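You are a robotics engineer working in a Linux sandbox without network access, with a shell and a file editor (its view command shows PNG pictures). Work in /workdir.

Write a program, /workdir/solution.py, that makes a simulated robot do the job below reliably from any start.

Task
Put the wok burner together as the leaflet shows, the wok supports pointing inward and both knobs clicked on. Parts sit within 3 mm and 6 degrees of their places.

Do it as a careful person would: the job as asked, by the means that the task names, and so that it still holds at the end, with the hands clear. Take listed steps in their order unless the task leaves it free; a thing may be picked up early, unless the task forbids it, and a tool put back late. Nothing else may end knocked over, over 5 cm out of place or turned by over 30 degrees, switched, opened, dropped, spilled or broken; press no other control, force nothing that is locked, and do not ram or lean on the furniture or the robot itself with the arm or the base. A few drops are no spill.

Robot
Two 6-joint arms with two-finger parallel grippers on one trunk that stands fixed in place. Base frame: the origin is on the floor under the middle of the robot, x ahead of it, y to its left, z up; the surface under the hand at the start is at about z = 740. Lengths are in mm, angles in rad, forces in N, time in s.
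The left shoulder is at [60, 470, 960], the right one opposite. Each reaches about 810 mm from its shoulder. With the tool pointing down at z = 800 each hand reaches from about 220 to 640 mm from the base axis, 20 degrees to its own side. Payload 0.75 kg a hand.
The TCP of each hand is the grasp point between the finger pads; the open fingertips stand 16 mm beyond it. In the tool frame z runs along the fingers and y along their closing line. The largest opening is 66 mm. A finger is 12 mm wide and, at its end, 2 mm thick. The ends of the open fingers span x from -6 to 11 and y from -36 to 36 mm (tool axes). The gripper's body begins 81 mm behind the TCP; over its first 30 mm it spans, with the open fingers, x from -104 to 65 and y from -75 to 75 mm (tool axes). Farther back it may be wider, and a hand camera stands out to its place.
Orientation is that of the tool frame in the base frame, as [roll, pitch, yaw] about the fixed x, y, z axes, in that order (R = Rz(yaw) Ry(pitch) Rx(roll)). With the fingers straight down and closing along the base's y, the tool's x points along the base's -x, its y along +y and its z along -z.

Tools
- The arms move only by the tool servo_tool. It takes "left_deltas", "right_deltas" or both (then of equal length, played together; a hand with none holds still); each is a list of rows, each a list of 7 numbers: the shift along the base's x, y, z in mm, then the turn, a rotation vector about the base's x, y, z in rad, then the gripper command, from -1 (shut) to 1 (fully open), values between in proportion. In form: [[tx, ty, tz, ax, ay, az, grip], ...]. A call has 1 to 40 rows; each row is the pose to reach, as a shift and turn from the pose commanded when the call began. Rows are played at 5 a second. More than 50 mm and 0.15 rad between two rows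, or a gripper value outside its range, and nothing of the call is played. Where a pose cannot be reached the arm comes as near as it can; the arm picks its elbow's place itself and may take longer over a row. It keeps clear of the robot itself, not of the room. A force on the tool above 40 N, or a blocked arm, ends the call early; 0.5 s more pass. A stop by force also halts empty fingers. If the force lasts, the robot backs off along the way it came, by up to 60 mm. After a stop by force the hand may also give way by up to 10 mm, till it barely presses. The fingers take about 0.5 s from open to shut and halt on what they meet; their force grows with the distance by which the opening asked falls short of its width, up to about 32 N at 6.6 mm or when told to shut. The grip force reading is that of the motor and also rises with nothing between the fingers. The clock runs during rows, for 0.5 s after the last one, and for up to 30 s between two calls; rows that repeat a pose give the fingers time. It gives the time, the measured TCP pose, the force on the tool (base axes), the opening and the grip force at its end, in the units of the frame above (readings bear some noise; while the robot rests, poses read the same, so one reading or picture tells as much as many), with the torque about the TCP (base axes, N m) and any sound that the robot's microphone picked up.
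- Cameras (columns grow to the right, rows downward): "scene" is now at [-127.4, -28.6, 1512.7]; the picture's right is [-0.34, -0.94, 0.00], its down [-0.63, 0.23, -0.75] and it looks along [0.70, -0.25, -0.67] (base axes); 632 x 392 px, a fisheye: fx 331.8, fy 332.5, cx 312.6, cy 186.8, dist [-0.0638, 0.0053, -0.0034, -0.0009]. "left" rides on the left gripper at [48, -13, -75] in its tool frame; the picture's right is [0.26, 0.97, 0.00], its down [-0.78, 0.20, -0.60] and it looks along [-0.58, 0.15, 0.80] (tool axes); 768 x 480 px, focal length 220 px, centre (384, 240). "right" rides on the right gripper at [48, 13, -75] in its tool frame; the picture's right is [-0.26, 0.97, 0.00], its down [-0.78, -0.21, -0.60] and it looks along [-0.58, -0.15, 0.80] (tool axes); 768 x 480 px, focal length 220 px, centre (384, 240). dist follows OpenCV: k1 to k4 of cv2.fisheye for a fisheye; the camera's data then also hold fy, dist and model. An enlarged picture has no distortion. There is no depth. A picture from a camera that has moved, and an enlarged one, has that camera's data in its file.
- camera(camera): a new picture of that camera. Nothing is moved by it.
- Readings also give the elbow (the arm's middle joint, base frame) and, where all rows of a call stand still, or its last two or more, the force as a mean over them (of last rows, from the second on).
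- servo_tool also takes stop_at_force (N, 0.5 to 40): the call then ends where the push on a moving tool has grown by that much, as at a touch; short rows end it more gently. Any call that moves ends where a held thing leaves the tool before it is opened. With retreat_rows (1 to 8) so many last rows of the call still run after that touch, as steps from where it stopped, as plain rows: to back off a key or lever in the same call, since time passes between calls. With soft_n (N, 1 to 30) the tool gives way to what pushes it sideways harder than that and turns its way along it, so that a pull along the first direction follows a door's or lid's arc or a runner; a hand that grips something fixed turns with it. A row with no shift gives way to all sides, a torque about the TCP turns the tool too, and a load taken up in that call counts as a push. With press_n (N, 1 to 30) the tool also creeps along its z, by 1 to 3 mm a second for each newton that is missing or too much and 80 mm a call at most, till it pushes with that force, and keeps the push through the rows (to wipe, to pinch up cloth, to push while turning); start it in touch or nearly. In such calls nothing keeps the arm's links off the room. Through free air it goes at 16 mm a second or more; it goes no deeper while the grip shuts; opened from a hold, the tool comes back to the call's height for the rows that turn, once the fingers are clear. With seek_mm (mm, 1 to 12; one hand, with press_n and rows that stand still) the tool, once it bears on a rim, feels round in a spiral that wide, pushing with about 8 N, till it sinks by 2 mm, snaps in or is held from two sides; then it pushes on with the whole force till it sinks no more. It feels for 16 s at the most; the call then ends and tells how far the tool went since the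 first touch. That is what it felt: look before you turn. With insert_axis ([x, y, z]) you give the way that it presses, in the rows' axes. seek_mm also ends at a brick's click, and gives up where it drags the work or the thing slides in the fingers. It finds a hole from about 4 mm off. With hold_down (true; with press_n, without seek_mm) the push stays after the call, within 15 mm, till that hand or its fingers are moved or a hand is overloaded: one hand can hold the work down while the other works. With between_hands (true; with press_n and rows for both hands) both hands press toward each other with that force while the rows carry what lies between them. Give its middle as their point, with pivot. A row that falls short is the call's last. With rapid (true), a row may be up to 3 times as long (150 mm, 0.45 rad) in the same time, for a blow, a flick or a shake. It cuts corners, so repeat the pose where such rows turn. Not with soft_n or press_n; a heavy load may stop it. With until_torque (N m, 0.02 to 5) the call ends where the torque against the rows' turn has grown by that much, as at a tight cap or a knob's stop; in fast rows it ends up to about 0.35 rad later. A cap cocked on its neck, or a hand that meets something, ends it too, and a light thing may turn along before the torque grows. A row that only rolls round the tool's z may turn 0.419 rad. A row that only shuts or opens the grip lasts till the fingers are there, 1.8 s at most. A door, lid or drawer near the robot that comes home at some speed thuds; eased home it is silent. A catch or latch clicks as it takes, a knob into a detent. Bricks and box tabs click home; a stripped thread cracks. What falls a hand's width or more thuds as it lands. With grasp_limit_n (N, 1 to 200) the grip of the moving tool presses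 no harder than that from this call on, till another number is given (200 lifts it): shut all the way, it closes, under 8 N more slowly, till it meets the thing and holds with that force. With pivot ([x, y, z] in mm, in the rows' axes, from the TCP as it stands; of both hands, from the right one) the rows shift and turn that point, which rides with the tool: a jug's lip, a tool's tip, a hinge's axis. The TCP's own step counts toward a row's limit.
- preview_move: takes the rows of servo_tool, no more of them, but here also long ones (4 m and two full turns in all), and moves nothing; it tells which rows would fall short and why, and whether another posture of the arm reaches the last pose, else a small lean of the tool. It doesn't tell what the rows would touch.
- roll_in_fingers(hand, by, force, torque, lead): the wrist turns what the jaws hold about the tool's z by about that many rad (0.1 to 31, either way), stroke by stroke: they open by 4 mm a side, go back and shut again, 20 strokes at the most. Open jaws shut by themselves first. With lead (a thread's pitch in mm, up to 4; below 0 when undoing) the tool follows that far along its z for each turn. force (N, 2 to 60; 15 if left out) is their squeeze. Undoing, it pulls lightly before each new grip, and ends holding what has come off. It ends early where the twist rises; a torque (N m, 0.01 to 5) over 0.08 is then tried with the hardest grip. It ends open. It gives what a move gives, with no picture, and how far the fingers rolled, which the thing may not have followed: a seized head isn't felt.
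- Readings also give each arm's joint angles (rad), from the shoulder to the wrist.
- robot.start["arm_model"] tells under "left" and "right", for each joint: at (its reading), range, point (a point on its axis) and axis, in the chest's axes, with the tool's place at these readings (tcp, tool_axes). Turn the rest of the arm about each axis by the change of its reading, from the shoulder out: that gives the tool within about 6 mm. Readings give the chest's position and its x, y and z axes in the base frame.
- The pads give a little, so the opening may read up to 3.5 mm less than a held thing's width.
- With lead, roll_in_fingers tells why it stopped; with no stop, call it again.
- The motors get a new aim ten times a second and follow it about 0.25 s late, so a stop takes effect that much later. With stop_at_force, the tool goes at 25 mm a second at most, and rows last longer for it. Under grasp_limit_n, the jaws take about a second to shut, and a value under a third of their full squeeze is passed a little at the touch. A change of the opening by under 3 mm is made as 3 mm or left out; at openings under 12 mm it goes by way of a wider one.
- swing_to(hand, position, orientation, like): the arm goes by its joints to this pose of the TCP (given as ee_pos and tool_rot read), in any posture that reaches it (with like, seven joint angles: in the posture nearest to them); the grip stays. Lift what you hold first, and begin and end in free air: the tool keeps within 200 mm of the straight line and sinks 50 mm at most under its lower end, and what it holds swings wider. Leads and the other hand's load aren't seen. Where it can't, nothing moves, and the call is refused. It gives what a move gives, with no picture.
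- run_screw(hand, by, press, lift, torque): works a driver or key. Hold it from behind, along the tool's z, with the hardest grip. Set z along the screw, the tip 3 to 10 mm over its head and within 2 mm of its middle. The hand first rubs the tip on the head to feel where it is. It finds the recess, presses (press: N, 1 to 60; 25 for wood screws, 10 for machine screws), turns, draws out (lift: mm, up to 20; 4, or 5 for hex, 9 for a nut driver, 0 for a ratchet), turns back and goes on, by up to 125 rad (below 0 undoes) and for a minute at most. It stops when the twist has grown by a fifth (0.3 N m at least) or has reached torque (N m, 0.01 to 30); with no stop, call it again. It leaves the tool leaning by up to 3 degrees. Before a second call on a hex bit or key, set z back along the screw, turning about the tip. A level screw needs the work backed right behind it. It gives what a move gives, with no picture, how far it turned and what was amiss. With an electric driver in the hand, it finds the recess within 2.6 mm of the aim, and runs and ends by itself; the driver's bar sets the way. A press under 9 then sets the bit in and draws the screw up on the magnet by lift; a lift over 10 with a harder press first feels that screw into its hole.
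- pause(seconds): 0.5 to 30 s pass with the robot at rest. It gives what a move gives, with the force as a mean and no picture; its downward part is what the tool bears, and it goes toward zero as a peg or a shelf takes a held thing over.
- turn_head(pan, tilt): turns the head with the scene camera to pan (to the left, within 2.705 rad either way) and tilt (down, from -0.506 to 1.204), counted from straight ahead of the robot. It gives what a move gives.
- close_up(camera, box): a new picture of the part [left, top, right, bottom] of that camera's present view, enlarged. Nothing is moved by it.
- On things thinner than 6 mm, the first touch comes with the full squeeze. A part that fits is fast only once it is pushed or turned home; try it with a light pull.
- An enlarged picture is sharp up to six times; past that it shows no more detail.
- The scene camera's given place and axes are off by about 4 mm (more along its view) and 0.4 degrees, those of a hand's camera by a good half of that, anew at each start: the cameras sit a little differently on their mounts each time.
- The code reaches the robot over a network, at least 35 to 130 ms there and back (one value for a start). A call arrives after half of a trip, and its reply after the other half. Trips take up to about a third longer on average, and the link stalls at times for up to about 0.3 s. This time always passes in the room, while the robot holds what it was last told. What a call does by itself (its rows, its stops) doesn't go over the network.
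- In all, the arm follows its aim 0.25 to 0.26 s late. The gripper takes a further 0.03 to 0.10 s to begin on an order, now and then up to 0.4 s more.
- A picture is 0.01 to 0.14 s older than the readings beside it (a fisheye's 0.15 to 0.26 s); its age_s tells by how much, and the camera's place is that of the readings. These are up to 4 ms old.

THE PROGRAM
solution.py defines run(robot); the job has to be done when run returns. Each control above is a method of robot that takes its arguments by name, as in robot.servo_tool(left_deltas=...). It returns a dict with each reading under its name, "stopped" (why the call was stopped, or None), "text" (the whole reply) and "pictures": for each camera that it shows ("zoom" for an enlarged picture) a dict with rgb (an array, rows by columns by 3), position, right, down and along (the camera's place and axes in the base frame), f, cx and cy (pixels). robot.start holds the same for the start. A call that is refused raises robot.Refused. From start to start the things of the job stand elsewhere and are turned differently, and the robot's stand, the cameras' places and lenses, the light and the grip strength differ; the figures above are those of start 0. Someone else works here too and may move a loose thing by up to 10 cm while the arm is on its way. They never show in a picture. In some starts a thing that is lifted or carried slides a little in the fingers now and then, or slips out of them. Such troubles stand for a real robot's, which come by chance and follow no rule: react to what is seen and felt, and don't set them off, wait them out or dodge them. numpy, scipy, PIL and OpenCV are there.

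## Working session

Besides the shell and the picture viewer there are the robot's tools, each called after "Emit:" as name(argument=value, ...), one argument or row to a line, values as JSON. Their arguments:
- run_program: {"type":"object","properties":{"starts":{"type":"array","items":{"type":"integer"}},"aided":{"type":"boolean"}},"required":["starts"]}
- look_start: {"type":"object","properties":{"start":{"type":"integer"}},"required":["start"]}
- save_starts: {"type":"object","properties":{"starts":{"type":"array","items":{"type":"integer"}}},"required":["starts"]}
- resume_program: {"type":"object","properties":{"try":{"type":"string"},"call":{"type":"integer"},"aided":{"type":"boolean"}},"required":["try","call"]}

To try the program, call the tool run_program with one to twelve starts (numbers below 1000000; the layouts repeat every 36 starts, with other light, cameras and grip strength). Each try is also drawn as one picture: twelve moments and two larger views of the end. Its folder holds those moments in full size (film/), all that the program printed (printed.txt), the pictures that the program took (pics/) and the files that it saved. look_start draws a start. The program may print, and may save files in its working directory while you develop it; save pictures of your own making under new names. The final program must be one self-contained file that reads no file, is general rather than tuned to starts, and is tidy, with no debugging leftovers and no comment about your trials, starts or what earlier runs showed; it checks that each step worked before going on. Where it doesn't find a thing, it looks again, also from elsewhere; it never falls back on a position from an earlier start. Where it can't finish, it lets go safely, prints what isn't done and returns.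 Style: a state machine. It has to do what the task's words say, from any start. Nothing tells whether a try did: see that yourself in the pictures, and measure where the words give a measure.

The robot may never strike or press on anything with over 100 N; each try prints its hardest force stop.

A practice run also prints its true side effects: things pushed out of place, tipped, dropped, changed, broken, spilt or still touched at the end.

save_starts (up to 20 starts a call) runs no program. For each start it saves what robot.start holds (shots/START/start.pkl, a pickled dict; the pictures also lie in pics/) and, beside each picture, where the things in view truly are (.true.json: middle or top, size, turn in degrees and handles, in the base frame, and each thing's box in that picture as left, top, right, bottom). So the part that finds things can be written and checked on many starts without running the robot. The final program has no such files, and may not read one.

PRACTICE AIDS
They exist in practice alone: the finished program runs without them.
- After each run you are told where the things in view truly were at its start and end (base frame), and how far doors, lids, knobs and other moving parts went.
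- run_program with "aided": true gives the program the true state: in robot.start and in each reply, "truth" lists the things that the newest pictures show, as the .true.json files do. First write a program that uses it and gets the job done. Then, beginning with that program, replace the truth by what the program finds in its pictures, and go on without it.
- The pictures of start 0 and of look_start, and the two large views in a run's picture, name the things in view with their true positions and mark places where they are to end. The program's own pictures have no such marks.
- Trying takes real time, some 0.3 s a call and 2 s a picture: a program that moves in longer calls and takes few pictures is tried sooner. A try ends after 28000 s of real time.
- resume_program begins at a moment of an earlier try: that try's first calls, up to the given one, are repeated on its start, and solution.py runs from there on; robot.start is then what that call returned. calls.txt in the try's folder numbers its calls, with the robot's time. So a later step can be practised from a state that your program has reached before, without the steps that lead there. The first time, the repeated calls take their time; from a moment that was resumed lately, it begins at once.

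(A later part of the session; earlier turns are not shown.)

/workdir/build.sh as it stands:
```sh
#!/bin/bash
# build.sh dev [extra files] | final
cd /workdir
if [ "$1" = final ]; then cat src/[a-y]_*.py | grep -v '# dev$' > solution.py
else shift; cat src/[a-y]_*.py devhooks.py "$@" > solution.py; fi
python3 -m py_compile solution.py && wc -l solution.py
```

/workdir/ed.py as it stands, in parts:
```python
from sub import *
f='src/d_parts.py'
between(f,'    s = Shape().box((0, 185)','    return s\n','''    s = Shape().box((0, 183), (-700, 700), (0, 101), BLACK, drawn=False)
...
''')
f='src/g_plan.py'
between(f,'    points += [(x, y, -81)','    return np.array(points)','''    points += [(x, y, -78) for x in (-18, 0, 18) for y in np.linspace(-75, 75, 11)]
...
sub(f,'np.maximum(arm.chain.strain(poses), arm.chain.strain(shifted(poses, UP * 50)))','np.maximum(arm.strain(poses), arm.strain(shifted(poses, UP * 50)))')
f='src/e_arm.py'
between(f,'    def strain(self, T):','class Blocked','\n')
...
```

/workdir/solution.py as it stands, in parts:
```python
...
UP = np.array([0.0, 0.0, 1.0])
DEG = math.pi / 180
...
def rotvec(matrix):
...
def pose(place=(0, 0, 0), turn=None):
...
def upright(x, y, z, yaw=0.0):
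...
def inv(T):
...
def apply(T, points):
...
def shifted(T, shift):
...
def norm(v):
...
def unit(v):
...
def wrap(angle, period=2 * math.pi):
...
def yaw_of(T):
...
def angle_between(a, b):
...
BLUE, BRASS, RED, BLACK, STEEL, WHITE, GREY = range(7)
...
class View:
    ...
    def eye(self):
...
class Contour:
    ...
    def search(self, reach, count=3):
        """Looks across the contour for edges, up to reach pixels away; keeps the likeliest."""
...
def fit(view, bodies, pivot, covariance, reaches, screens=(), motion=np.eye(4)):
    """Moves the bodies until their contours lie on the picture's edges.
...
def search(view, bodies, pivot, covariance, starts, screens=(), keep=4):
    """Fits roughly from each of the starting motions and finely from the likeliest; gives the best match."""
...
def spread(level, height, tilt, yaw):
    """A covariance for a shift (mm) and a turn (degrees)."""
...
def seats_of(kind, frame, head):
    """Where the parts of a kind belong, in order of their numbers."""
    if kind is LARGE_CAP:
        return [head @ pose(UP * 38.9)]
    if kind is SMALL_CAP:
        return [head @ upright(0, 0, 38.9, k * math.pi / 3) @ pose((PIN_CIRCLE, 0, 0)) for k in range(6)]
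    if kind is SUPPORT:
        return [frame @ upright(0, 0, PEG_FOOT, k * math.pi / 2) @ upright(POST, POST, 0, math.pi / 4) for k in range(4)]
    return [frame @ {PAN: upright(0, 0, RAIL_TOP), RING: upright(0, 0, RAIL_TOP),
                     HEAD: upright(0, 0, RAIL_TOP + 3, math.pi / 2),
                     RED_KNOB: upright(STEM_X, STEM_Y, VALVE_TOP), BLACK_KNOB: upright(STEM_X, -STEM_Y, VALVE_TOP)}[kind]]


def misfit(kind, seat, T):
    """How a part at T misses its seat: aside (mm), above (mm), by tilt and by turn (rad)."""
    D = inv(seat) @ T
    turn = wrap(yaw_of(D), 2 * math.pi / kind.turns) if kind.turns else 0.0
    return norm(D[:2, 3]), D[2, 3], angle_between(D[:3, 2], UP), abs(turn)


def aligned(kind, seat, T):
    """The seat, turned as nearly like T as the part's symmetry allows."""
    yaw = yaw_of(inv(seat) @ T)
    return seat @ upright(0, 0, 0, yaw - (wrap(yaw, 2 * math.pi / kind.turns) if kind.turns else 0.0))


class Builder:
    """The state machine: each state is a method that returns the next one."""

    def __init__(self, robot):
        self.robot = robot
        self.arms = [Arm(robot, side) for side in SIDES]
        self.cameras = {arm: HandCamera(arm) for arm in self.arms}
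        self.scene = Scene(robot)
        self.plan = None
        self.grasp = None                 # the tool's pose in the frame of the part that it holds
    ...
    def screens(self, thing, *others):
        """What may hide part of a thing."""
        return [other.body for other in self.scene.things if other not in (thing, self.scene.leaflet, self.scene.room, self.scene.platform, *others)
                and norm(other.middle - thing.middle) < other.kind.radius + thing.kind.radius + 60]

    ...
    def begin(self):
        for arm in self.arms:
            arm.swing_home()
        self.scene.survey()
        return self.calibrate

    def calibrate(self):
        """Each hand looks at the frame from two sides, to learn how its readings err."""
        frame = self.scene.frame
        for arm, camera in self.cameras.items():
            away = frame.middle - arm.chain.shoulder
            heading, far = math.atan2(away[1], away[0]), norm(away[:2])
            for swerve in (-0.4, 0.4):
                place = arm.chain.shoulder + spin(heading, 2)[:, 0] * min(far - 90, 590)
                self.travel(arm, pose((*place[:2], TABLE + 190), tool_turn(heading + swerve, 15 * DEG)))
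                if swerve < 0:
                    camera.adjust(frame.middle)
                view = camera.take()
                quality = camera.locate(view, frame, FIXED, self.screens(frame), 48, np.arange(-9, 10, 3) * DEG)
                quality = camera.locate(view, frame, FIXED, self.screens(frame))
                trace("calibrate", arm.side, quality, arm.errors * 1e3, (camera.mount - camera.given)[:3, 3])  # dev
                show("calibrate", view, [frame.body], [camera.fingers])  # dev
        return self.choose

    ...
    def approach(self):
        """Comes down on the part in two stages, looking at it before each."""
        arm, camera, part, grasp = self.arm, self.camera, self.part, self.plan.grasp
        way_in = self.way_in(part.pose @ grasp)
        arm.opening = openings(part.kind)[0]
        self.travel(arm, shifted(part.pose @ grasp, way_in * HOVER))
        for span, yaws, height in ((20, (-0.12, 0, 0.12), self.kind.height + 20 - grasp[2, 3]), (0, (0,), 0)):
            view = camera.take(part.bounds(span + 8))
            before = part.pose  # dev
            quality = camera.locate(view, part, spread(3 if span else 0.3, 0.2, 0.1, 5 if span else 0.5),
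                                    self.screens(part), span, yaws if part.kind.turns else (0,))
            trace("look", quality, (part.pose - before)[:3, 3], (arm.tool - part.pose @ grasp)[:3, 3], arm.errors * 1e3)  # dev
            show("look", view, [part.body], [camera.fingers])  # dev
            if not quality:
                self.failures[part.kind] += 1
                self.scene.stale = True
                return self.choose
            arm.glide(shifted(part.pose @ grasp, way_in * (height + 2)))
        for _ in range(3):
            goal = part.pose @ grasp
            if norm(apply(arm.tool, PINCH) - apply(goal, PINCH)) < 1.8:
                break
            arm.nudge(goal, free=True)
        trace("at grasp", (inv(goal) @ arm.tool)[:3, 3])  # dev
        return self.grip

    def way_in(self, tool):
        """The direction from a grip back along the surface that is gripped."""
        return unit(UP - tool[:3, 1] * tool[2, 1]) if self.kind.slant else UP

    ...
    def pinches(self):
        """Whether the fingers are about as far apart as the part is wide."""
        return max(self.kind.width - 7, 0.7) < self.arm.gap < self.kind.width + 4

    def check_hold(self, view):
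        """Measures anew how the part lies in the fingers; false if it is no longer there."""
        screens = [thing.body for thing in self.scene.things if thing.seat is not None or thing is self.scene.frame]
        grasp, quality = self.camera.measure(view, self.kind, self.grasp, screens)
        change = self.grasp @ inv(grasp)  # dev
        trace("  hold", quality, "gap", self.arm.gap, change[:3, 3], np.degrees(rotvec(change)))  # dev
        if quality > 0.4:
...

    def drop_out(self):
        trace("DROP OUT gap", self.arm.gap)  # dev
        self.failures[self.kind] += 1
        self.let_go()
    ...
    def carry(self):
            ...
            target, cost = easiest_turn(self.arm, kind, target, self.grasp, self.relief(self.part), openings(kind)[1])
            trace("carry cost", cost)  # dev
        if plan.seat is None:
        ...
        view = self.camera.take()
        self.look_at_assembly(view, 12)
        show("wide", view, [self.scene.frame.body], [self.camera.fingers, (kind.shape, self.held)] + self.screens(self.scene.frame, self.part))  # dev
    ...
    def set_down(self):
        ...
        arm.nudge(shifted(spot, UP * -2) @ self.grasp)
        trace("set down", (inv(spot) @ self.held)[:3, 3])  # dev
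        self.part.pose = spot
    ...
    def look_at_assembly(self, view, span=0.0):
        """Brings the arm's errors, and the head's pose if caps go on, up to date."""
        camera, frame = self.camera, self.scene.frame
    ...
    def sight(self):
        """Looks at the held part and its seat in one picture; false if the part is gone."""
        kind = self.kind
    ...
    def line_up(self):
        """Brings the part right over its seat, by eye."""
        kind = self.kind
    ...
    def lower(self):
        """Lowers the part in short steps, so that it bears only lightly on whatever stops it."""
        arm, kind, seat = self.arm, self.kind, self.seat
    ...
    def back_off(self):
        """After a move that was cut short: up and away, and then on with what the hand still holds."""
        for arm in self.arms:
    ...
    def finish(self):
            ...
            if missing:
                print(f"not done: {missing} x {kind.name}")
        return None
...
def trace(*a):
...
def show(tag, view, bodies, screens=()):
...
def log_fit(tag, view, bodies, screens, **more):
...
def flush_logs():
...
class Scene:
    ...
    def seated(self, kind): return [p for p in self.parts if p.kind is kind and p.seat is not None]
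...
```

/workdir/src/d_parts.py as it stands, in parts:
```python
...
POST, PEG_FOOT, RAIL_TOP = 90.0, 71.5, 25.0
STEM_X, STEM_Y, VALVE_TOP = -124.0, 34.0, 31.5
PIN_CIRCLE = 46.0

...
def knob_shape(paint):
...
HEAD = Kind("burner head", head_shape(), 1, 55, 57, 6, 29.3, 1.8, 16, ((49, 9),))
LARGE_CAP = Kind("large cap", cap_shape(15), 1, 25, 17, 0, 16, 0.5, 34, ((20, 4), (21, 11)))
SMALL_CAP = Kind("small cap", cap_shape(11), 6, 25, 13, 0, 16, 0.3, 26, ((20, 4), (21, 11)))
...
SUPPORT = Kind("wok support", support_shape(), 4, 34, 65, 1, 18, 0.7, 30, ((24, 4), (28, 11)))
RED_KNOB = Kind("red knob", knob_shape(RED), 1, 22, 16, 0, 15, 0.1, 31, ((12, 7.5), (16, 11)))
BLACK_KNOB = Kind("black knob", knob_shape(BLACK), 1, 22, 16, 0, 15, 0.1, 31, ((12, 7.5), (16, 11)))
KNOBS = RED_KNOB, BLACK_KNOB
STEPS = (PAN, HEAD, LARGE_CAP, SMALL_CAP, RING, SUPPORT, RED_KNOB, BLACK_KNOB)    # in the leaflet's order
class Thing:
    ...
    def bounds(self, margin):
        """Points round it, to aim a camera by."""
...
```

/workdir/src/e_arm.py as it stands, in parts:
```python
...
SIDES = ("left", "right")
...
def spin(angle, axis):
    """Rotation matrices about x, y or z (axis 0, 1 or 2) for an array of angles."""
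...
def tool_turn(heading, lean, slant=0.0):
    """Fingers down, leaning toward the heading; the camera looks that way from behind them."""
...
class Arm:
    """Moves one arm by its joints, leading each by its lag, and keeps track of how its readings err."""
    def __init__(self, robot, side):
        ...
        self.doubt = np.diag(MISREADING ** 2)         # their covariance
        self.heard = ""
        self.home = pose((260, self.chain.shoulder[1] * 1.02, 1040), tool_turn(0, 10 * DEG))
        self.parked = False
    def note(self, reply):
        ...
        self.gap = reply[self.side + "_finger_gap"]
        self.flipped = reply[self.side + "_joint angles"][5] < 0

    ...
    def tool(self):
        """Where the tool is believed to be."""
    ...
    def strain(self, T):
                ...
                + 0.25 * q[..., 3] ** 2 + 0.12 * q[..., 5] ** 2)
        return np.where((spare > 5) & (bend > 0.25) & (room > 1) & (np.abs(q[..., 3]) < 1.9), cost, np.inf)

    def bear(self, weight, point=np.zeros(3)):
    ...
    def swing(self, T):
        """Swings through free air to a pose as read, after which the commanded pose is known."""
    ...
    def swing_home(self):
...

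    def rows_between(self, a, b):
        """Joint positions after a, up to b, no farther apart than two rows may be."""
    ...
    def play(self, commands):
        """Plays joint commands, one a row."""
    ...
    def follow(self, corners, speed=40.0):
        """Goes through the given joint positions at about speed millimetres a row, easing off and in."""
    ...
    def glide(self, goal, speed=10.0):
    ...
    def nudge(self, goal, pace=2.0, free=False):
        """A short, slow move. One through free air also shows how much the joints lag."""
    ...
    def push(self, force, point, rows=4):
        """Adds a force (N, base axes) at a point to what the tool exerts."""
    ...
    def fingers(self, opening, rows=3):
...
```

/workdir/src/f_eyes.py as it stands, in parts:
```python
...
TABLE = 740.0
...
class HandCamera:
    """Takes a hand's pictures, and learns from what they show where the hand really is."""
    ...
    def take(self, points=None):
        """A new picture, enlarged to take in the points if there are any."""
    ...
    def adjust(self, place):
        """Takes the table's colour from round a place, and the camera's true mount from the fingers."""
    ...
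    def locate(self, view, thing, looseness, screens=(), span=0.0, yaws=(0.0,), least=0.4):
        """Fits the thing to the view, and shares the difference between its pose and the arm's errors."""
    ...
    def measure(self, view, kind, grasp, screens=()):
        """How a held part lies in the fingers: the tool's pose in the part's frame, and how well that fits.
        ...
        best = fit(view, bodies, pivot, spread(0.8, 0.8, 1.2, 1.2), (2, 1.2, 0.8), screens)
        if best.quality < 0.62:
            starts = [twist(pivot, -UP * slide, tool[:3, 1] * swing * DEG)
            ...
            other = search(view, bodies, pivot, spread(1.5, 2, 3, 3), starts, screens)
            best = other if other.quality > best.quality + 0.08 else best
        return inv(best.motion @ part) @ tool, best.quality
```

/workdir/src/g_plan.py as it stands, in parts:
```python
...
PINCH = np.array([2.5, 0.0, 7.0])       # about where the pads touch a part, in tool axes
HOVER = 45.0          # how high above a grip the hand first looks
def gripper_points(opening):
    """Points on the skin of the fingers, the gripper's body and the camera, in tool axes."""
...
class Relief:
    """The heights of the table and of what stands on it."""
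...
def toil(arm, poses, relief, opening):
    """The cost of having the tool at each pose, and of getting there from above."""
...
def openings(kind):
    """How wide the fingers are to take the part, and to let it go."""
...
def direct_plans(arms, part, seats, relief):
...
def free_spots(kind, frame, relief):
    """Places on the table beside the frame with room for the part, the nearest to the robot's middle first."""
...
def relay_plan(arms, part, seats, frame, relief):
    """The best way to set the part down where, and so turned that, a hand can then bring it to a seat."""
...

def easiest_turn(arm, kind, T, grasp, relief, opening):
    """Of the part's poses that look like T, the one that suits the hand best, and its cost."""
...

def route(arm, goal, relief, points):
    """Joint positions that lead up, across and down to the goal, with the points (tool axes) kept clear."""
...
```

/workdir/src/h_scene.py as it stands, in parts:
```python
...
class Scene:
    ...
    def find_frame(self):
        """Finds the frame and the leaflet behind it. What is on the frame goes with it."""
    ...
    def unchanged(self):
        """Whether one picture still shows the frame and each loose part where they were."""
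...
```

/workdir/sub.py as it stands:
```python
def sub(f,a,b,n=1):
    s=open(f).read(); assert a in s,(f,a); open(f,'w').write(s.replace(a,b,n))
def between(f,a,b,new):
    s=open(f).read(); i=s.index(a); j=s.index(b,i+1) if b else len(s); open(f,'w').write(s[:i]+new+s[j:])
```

```bash
cd /workdir; cp src/i_task.py i_task_old.py; python3 - <<'EOF'
from sub import *
# arm: shunned postures, retreat
f='src/e_arm.py'
sub(f,'''        self.heard = ""
        self.home''','''        self.shunned = []                             # postures in which it was blocked
        self.heard = ""
        self.home''')
sub(f,'''        return np.where((spare > 5)''','''        for posture in self.shunned:
            cost = cost + 5 * (np.abs(q - posture).max(-1) < 0.2)
        return np.where((spare > 5)''')
sub(f,'''    def rows_between(''','''    def retreat(self):
        """Rises clear of whatever has stopped it. Short of its aim it knows its command only roughly, till it swings."""
        self.shunned.append(self.joints)
        grip = float(np.clip(self.opening / 33 - 1, -1, 1))
        self.note(self.robot.servo_tool(**{self.side + "_deltas": [[0, 0, 8 * k, 0, 0, 0, grip] for k in range(1, 9)]}))
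        try:
            self.swing(shifted(self.read, UP * 20) if not self.flipped else self.home)
        except self.robot.Refused:
            self.swing(self.home)

    def rows_between(''')
f='src/d_parts.py'
sub(f,'VALVE_TOP = -124.0, 34.0, 31.5','KNOB_FOOT = -124.0, 34.0, 33.5')
sub(f,'knob_shape(RED), 1, 22, 16, 0, 15,','knob_shape(RED), 1, 22, 16, 0, 14,')
sub(f,'knob_shape(BLACK), 1, 22, 16, 0, 15,','knob_shape(BLACK), 1, 22, 16, 0, 14,')
f='src/f_eyes.py'
sub(f,'if best.quality < 0.62:','if best.quality < 0.55:')
sub(f,'other.quality > best.quality + 0.08','other.quality > best.quality + 0.15')
f='src/g_plan.py'
between(f,'def easiest_turn','def route','''def easiest_turn(arm, kind, T, grasp, relief, count):
    """Of count turns of the part at T, the one in which the hand best lets it go, and its cost."""
    options = np.array([T @ upright(0, 0, 0, k * 2 * math.pi / count) for k in range(count)])
    costs = toil(arm, options @ grasp, relief, openings(kind)[1])
    return options[costs.argmin()], float(costs.min())


''')
EOF
cat > src/i_task.py <<'EOF'


# ---------------------------------------------------------------- the job

EASY = 4.5                                  # a plan that costs less needs no second grip
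FIXED = spread(0.05, 0.05, 0.02, 0.02)
FINGERTIP = np.array([4.0, 0.0, 16.0])


def seats_of(kind, frame, head=None):
    """Where the parts of a kind belong, in order of their numbers."""
    if head is None:
        head = frame @ upright(0, 0, RAIL_TOP + 3, math.pi / 2)
    if kind is LARGE_CAP:
        return [head @ pose(UP * PIN_FOOT)]
    if kind is SMALL_CAP:
        return [head @ upright(0, 0, PIN_FOOT, k * math.pi / 3) @ pose((PIN_CIRCLE, 0, 0)) for k in range(6)]
    if kind is SUPPORT:
        return [frame @ upright(0, 0, PEG_FOOT, k * math.pi / 2) @ upright(POST, POST, 0, math.pi / 4) for k in range(4)]
    if kind in KNOBS:
        return [frame @ pose((STEM_X, STEM_Y if kind is RED_KNOB else -STEM_Y, KNOB_FOOT))]
    return [head if kind is HEAD else frame @ pose(UP * RAIL_TOP)]


def misfit(kind, seat, T):
    """How a part at T misses its seat: aside (mm), above (mm), by tilt and by turn (rad)."""
    D = inv(seat) @ T
    turn = wrap(yaw_of(D), 2 * math.pi / kind.turns) if kind.turns else 0.0
    return norm(D[:2, 3]), D[2, 3], angle_between(D[:3, 2], UP), abs(turn)


def aligned(kind, seat, T):
    """The seat, turned as nearly like T as the part's symmetry allows."""
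    yaw = yaw_of(inv(seat) @ T)
    return seat @ upright(0, 0, 0, yaw - (wrap(yaw, 2 * math.pi / kind.turns) if kind.turns else 0.0))


class Builder:
    """The state machine: each state is a method that returns the next one."""

    def __init__(self, robot):
        self.robot = robot
        self.arms = [Arm(robot, side) for side in SIDES]
        self.cameras = {arm: HandCamera(arm) for arm in self.arms}
        self.scene = Scene(robot)
        self.plan = None
        self.grasp = None                 # the tool's pose in the frame of the part that it holds
        self.misses = 0                   # how often the part in hand has failed to go on
        self.setbacks = 0                 # since a part last went on
        self.done = []                    # the parts that were seen to be in place

    # ------------------------------------------------------------ shorthands

    @property
    def arm(self):
        return self.plan.arm

    @property
    def camera(self):
        return self.cameras[self.plan.arm]

    @property
    def part(self):
        return self.plan.part

    @property
    def kind(self):
        return self.plan.part.kind

    @property
    def held(self):
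        """Where the part is that is being put on."""
        return self.part.pose if self.grasp is None else self.arm.tool @ inv(self.grasp)

    @property
    def seat(self):
        """The pose at which that part is to end."""
        return aligned(self.kind, self.seats(self.kind)[self.plan.seat], self.held)

    def seats(self, kind):
        heads = self.scene.seated(HEAD) if kind in CAPS else []
        return seats_of(kind, self.scene.frame.pose, *(head.pose for head in heads))

    def free_seats(self, kind):
        taken = {part.seat for part in self.scene.seated(kind)}
        return {number: seat for number, seat in enumerate(self.seats(kind)) if number not in taken}

    def relief(self, without=None):
        return Relief([thing for thing in self.scene.things if thing is not without])

    def screens(self, thing, *without):
        """What may hide part of a thing."""
        return [other.body for other in (self.scene.frame, *self.scene.parts) if other not in (thing, *without)
                and norm(other.middle - thing.middle) < other.kind.radius + thing.kind.radius + 60]

    # ------------------------------------------------------------ motions

    def travel(self, arm, goal):
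        for other in self.arms:
            if other is not arm:
                self.park(other)
        points, carried = gripper_points(max(arm.opening, arm.gap)), None
        if self.grasp is not None and arm is self.arm:
            carried = self.part
            points = np.vstack([points, apply(inv(self.grasp), self.kind.shape.edges[::4, :3])])
        arm.follow(route(arm, goal, self.relief(carried), points), 36.0 if carried is None else 26.0)

    def park(self, arm):
        if not arm.parked:
            arm.follow(route(arm, arm.home, self.relief(), gripper_points(arm.gap)))
            arm.parked = True

    def way_out(self, tool):
        """The direction from a grip back along the surface that is gripped."""
        return unit(UP - tool[:3, 1] * tool[2, 1]) if self.kind.slant else UP

    def let_go(self):
        arm = self.arm
        arm.fingers(openings(self.kind)[1])
        arm.bear(0.0)
        self.grasp = None
        arm.glide(shifted(arm.tool, self.way_out(arm.tool) * HOVER))

    # ------------------------------------------------------------ checks

    def pinches(self):
        """Whether the fingers are about as far apart as the part is wide."""
        return max(self.kind.width - 7, 0.7) < self.arm.gap < self.kind.width + 4

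    def check_hold(self, view):
        """Measures anew how the part lies in the fingers; false if it is no longer there."""
        screens = [thing.body for thing in self.scene.things if thing.seat is not None or thing is self.scene.frame]
        grasp, quality = self.camera.measure(view, self.kind, self.grasp, screens)
        change = self.grasp @ inv(grasp)  # dev
        trace("  hold", quality, "gap", self.arm.gap, change[:3, 3], np.degrees(rotvec(change)))  # dev
        if quality > 0.4:
            self.grasp = grasp
        show("hold", view, [(self.kind.shape, self.held)] + ([t.body for t in self.scene.seated(HEAD)] if self.kind in CAPS else [self.scene.frame.body]), [self.camera.fingers] + screens)  # dev
        return self.pinches()

    def look_at_assembly(self, view, span=0.0):
        """Brings the arm's errors, and the head's pose if caps go on, up to date."""
        camera, frame = self.camera, self.scene.frame
        held = [(self.kind.shape, self.held)]
        quality = camera.locate(view, frame, FIXED, self.screens(frame, self.part) + held, span)
        if self.kind in CAPS:
            head = self.scene.seated(HEAD)[0]
            yaws = np.arange(-28, 29, 4) * DEG if span else (0,)
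            trace("  frame", quality)  # dev
            quality = camera.locate(view, head, spread(0.4, 0.2, 0.4, 4), self.screens(head, self.part, frame) + held,
                                    min(span, 3), yaws)
            for cap in self.scene.seated(LARGE_CAP) + self.scene.seated(SMALL_CAP):
                cap.pose = self.seats(cap.kind)[cap.seat]
            trace("  head", (inv(frame.pose) @ head.pose)[:3, 3], np.degrees(rotvec(inv(frame.pose) @ head.pose)))  # dev
        trace("  assembly", quality, self.arm.errors * 1e3)  # dev
        return quality

    def sight(self):
        """Looks at the held part and its seat in one picture; false if the part is gone."""
        kind = self.kind
        view = self.camera.take(np.vstack([Thing(kind, self.held).bounds(8), Thing(kind, self.seat).bounds(20)]))
        if not self.look_at_assembly(view):
            self.look_at_assembly(self.camera.take(), 12)
        return self.check_hold(view)

    # ------------------------------------------------------------ states: finding things

    def begin(self):
        for arm in self.arms:
            arm.swing_home()
        for pan, tilt in ((-0.1, 0.88), (0.25, 0.8), (-0.45, 0.8)):
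            self.robot.turn_head(pan=pan, tilt=tilt)
            if self.scene.find_frame():
                self.scene.survey()
                return self.calibrate
        return self.finish

    def calibrate(self):
        """Each hand looks at the frame from two sides, to learn how its readings err."""
        frame = self.scene.frame
        for arm, camera in self.cameras.items():
            away = frame.middle - arm.chain.shoulder
            heading, far = math.atan2(away[1], away[0]), norm(away[:2])
            for swerve in (-0.4, 0.4):
                place = arm.chain.shoulder + spin(heading, 2)[:, 0] * min(far - 90, 590)
                self.travel(arm, pose((*place[:2], TABLE + 190), tool_turn(heading + swerve, 15 * DEG)))
                if swerve < 0:
                    camera.adjust(frame.middle)
                view = camera.take()
                camera.locate(view, frame, FIXED, self.screens(frame), 48, np.arange(-9, 10, 3) * DEG)
                quality = camera.locate(view, frame, FIXED, self.screens(frame))
                trace("calibrate", arm.side, quality, arm.errors * 1e3, (camera.mount - camera.given)[:3, 3])  # dev
                show("calibrate", view, [frame.body], [camera.fingers])  # dev
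        return self.look_around

    def survey(self):
        for arm in self.arms:
            self.park(arm)
        self.scene.survey()
        return self.look_around

    def look_around(self):
        """Looks with the hands' cameras for the parts that the scene camera has not shown."""
        for (x, y), arm in itertools.product(((300, 300), (540, 380), (480, 100), (200, 80)), self.arms):
            if not any(self.scene.missing(kind) for kind in STEPS):
                break
            place = np.array([x, math.copysign(y, arm.chain.shoulder[1]), TABLE + 230])
            heading = 0.6 * math.atan2(place[1] - arm.chain.shoulder[1], x - arm.chain.shoulder[0])
            self.travel(arm, pose(place, tool_turn(heading, -5 * DEG)))
            camera = self.cameras[arm]
            view = camera.take()
            camera.locate(view, self.scene.frame, FIXED, self.screens(self.scene.frame), 12)
            self.scene.take_stock(view, [camera.fingers])
            trace("look around", arm.side, place, [k.name for k in STEPS if self.scene.missing(k)])  # dev
            show("around", view, [thing.body for thing in self.scene.parts + [self.scene.frame]], [camera.fingers])  # dev
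        return self.choose

    def take_stock(self):
        """With the hands out of the way, makes sure that nothing has been moved."""
        for arm in self.arms:
            self.park(arm)
        return self.choose if self.scene.unchanged() else self.survey

    def choose(self):
        """Plans the next step of the leaflet. The seats that are hardest to reach come first."""
        kind = next((kind for kind in STEPS if self.free_seats(kind)), None)
        if kind is None or self.setbacks > 8:
            return self.finish
        seats, loose = self.free_seats(kind), self.scene.loose(kind)
        if not loose:
            self.setbacks += 3
            return self.survey
        reliefs = {part: self.relief(part) for part in loose}
        plans = [plan for part in loose for plan in direct_plans(self.arms, part, seats, reliefs[part])]
        bests = [min((plan for plan in plans if plan.seat == number), key=lambda plan: plan.cost) for number in seats]
        plan = max(bests, key=lambda plan: plan.cost if plan.cost < EASY else -plan.cost)
        if plan.cost >= EASY:
            for part in loose:
                relay = relay_plan(self.arms, part, seats, self.scene.frame, reliefs[part])
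                relay.cost += 2.0 + self.setbacks
                plan = min(plan, relay, key=lambda plan: plan.cost)
        if not np.isfinite(plan.cost):
            trace("NO PLAN", kind.name)  # dev
            self.setbacks += 3
            return self.survey
        self.plan = plan
        trace("==", kind.name, plan.arm.side, plan.part.pose[:2, 3], "seat", plan.seat, "spot", None if plan.spot is None else plan.spot[:2, 3], "lean", math.degrees(angle_between(-plan.grasp[:3, 2], UP)), "cost", plan.cost)  # dev
        return self.approach

    # ------------------------------------------------------------ states: fetching a part

    def approach(self):
        """Comes down on the part in two stages, looking at it before each."""
        arm, camera, part, grasp = self.arm, self.camera, self.part, self.plan.grasp
        way_out = self.way_out(part.pose @ grasp)
        arm.opening = openings(part.kind)[0]
        self.travel(arm, shifted(part.pose @ grasp, way_out * HOVER))
        for span, yaws, height in ((20, (-0.12, 0, 0.12), self.kind.height + 20 - grasp[2, 3]), (0, (0,), 0)):
            view = camera.take(part.bounds(span + 8))
            before = part.pose  # dev
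            quality = camera.locate(view, part, spread(3 if span else 0.3, 0.2, 0.1, 5 if span else 0.5),
                                    self.screens(part), span, yaws if part.kind.turns else (0,))
            trace("look", quality, (part.pose - before)[:3, 3], (arm.tool - part.pose @ grasp)[:3, 3], arm.errors * 1e3)  # dev
            show("look", view, [part.body], [camera.fingers])  # dev
            if not quality:
                arm.glide(shifted(arm.tool, UP * 20))
                return self.lose_part
            arm.glide(shifted(part.pose @ grasp, way_out * (height + 2)))
        goal = part.pose @ grasp
        for _ in range(3):
            if norm(apply(arm.tool, PINCH) - apply(goal, PINCH)) < 1.8:
                break
            arm.nudge(goal, free=True)
        trace("at grasp", (inv(goal) @ arm.tool)[:3, 3])  # dev
        return self.grip

    def grip(self):
        arm, part, kind = self.arm, self.part, self.kind
        arm.fingers(0)
        if not self.pinches():
            return self.drop_out
        self.grasp = inv(part.pose) @ arm.tool
        self.grasp = self.grasp @ pose((0, apply(inv(self.grasp), apply(self.plan.grasp, PINCH))[1], 0))
        arm.bear(kind.weight, apply(inv(self.grasp), UP * kind.height / 2))
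        arm.glide(shifted(arm.tool, UP * 30))
        if not self.check_hold(self.camera.take(Thing(kind, self.held).bounds(10))):
            return self.drop_out
        self.misses = 0
        return self.carry if self.plan.seat is not None else self.set_down

    def drop_out(self):
        """The fingers do not hold the part."""
        trace("DROP OUT gap", self.arm.gap)  # dev
        self.let_go()
        return self.lose_part

    def lose_part(self):
        """The part is not where it was believed to be."""
        trace("LOST")  # dev
        self.scene.parts.remove(self.part)
        self.setbacks += 1
        return self.survey

    def put_aside(self):
        """Finds a place on the table for a part that will not go on as it is held."""
        relief, here = self.relief(self.part), self.held[:3, 3]
        options = [easiest_turn(self.arm, self.kind, spot, self.grasp, relief, 36)
                   for spot in free_spots(self.kind, self.scene.frame, relief)[::3]]
        self.plan.seat = None
        self.plan.spot = min(options, key=lambda option: option[1] + norm(option[0][:3, 3] - here) / 200)[0]
        self.setbacks += 2
        trace("PUT ASIDE", self.plan.spot[:2, 3])  # dev
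        return self.set_down

    def set_down(self):
        arm, kind, spot = self.arm, self.kind, self.plan.spot
        if not kind.turns:
            turned, cost = easiest_turn(arm, kind, spot, self.grasp, self.relief(self.part), 72)
            spot = turned if np.isfinite(cost) else spot
        self.travel(arm, shifted(spot, UP * 25) @ self.grasp)
        if not self.check_hold(self.camera.take(Thing(kind, self.held).bounds(10))):
            return self.drop_out
        arm.glide(shifted(spot, UP * 8) @ self.grasp, 8.0)
        arm.nudge(shifted(spot, UP * -3) @ self.grasp)
        trace("set down", (inv(spot) @ self.held)[:3, 3])  # dev
        self.part.pose = spot
        self.let_go()
        return self.take_stock

    # ------------------------------------------------------------ states: putting it on

    def carry(self):
        arm, kind = self.arm, self.kind
        seat, relief = self.seats(kind)[self.plan.seat], self.relief(self.part)
        target, cost = easiest_turn(arm, kind, seat, self.grasp, relief, kind.turns or 72)
        if not np.isfinite(cost) and not self.has_slipped():
            target, cost = easiest_turn(arm, kind, seat, self.plan.grasp, relief, kind.turns or 72)
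        trace("carry cost", cost)  # dev
        if not np.isfinite(cost):
            return self.put_aside
        self.travel(arm, shifted(target, UP * (kind.entry + 18)) @ self.grasp)
        view = self.camera.take()
        self.look_at_assembly(view, 12)
        show("wide", view, [self.scene.frame.body], [self.camera.fingers, (kind.shape, self.held)] + self.screens(self.scene.frame, self.part))  # dev
        return self.line_up

    def has_slipped(self):
        """Whether the part lies in the fingers much unlike it was meant to."""
        meant = self.plan.grasp
        return norm(apply(self.grasp, PINCH) - apply(meant, PINCH)) > 6 or angle_between(self.grasp[2, :3], meant[2, :3]) > 8 * DEG

    def line_up(self):
        """Brings the part right over its seat, by eye."""
        arm, kind = self.arm, self.kind
        for _ in range(6):
            if not self.sight():
                return self.drop_out
            aside, height, tilt, turn = misfit(kind, self.seat, self.held)
            trace("line up", (inv(self.seat) @ self.held)[:3, 3], "tilt", tilt / DEG, "turn", turn / DEG)  # dev
            if self.has_slipped() and np.isinf(toil(arm, (self.seat @ self.grasp)[None], self.relief(self.part), arm.gap + 5)[0]):
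                return self.put_aside
            if aside < 1.7 and height < kind.entry + 7 and max(tilt, turn) < 2 * DEG:
                break
            arm.nudge(self.seat @ pose(UP * (kind.entry + 4)) @ self.grasp, 3.0, height > kind.entry + 1)
        return self.lower

    def lower(self):
        """Lowers the part in short steps, so that it bears only lightly on whatever stops it."""
        arm, kind, seat = self.arm, self.kind, self.seat
        spiral = 0.7 * math.sqrt(max(self.misses - 1, 0)) * spin(2.4 * self.misses, 2)[:, 0]
        floor = 2.0 if kind in KNOBS else -3.0
        height, stalls = kind.entry, 0
        while height > floor + 4.5 and stalls < 2:
            aim = max(height - (7 if height > kind.entry - 10 else 12), floor)
            arm.nudge(seat @ pose(spiral + UP * aim) @ self.grasp)
            now = misfit(kind, seat, self.held)[1]
            trace("lower", aim, (inv(seat) @ self.held)[:3, 3])  # dev
            height, stalls = min(now, height), 0 if now < height - 2.5 else stalls + 1
        if not self.sight():
            return self.drop_out
        aside, height, tilt, _ = misfit(kind, self.seat, self.held)
        trace("lowered", (inv(self.seat) @ self.held)[:3, 3], "tilt", tilt / DEG)  # dev
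        if height < kind.entry - 6.5 and aside < 2.5:
            return self.true_up if kind is SMALL_CAP else self.release
        self.misses += 1
        arm.glide(shifted(arm.tool, UP * (kind.entry + 6 - height)), 4.0)
        if self.misses < 8:
            return self.line_up
        arm.shunned.append(arm.joints)
        return self.put_aside

    def true_up(self):
        """The head turns easily on its spigot. The cap in hand serves as a handle to turn it back."""
        place = min(seats_of(SMALL_CAP, self.scene.frame.pose), key=lambda seat: norm(seat[:3, 3] - self.seat[:3, 3]))
        along = unit(np.cross(UP, place[:3, 3] - self.scene.frame.pose[:3, 3]))
        for _ in range(3):
            off = along @ (place[:3, 3] - self.seat[:3, 3])
            if abs(off) < 1.5:
                break
            self.arm.nudge(shifted(self.seat, along * (off + math.copysign(0.4, off))) @ self.grasp)
            self.sight()
            trace("true up", off, along @ (place[:3, 3] - self.seat[:3, 3]))  # dev
        return self.release

    def release(self):
        self.part.pose = self.seat
        self.plan.grasp = self.grasp
        self.let_go()
        return self.inspect

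    def inspect(self):
        """Makes sure that the part sits as it should."""
        part, camera = self.part, self.camera
        self.look_at_assembly(camera.take())
        view = camera.take(part.bounds(12))
        self.look_at_assembly(view)
        part.pose, screens = self.seat, [camera.fingers, *self.screens(part)]
        log_fit("placed", view, [part.body], screens, pivot=part.middle)  # dev
        match = fit(view, [part.body], part.middle, spread(1, 2, 1.5, 4), (4, 2.5, 1.2, 0.8), screens)
        if match.quality < 0.4:
            starts = [pose(UP * z) for z in np.arange(0, part.kind.entry + 4, 4)]
            match = search(view, [part.body], part.middle, spread(2, 2, 4, 4), starts, screens)
        part.pose = match.motion @ part.pose
        aside, height, tilt, turn = misfit(part.kind, self.seat, part.pose)
        trace("placed", match.quality, (inv(self.seat) @ part.pose)[:3, 3], np.degrees(rotvec(inv(self.seat) @ part.pose)))  # dev
        show("placed", view, [part.body], screens)  # dev
        if match.quality < 0.3:
            return self.lose_part
        if math.hypot(aside, height * (part.kind not in KNOBS)) < 2.5 and height < 6 and max(tilt, turn) < 4 * DEG:
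            return self.press if part.kind in KNOBS else self.tick_off
        trace("NOT SEATED")  # dev
        self.setbacks += 2
        return self.approach if self.setbacks < 8 else self.finish

    def press(self):
        """Pushes a knob home with the shut fingers, harder and harder till it snaps."""
        arm, top = self.arm, apply(self.seat, UP * self.kind.height)
        arm.fingers(0)
        for _ in range(3):
            arm.nudge(shifted(arm.tool, top + UP * 5 - apply(arm.tool, FINGERTIP)), 4.0, free=True)
            arm.nudge(shifted(arm.tool, top + UP * 5 - apply(arm.tool, FINGERTIP)), free=True)
            arm.nudge(shifted(arm.tool, top - apply(arm.tool, FINGERTIP)))
            touching = arm.command
            for _ in range(10):
                if self.snapped or norm(arm.force) > 33:
                    break
                arm.push(-UP * (4 if norm(arm.force) < 25 else 2.5), top)
                trace("push", apply(arm.tool, FINGERTIP) - top, arm.force)  # dev
            arm.play([touching])
            arm.glide(shifted(arm.tool, UP * 35))
            if self.snapped:
                return self.tick_off
            self.look_at_assembly(self.camera.take())
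        return self.finish

    @property
    def snapped(self):
        return "snap" in self.arm.heard or "click" in self.arm.heard

    def tick_off(self):
        self.part.seat = self.plan.seat
        self.arm.heard, self.setbacks = "", 0
        return self.take_stock if any(self.free_seats(kind) for kind in STEPS) else self.finish

    # ------------------------------------------------------------ states: trouble and the end

    def back_off(self):
        """After a move that was cut short: up and away, and then on with what the hand still holds."""
        self.setbacks += 1
        if self.setbacks > 14:
            return None
        for arm in self.arms:
            if not arm.parked:
                arm.retreat()
        if self.grasp is None:
            return self.survey if self.scene.frame else self.finish
        if not self.pinches():
            return self.drop_out
        return self.carry if self.plan.seat is not None and self.setbacks < 4 else self.put_aside

    def finish(self):
        for arm in self.arms:
            self.park(arm)
        return None

    def report(self):
        for kind in STEPS:
            missing = kind.count - len(self.scene.seated(kind))
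            if missing:
                print(f"not done: {missing} x {kind.name}")


def run(robot):
    builder = Builder(robot)
    state = builder.begin
    while state:
        try:
            state = state()
        except (Blocked, robot.Refused) as why:
            trace("BLOCKED", state.__name__, str(why))  # dev
            state = builder.back_off
    builder.report()
    flush_logs()  # dev
EOF
python3 - <<'EOF'
from sub import *
sub('src/d_parts.py','PIN_CIRCLE = 46.0','PIN_CIRCLE, PIN_FOOT = 46.0, 38.9')
sub('src/d_parts.py','KNOBS = RED_KNOB, BLACK_KNOB','CAPS, KNOBS = (LARGE_CAP, SMALL_CAP), (RED_KNOB, BLACK_KNOB)')
sub('src/e_arm.py','''        self.flipped =''','''        self.force = np.array(reply[self.side + "_force"])
        self.flipped =''')
sub('src/i_task.py','''        self.done = []                    # the parts that were seen to be in place
''','')
EOF
./build.sh dev; python3 -m pyflakes solution.py 2>&1 | head; grep -n VALVE_TOP src/*
```

```text
1862 solution.py
python3.13: No module named pyflakes
```

```bash
cd /workdir; python3 - <<'EOF'
from sub import *
f='src/i_task.py'
sub(f,'''        self.arm.heard, self.setbacks = "", 0
''','''        self.setbacks = 0
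''')
sub(f,'''        self.misses = 0
        return self.carry if''','''        self.misses, arm.heard = 0, ""
        return self.carry if''')
EOF
./build.sh dev
```

```text
1862 solution.py
```

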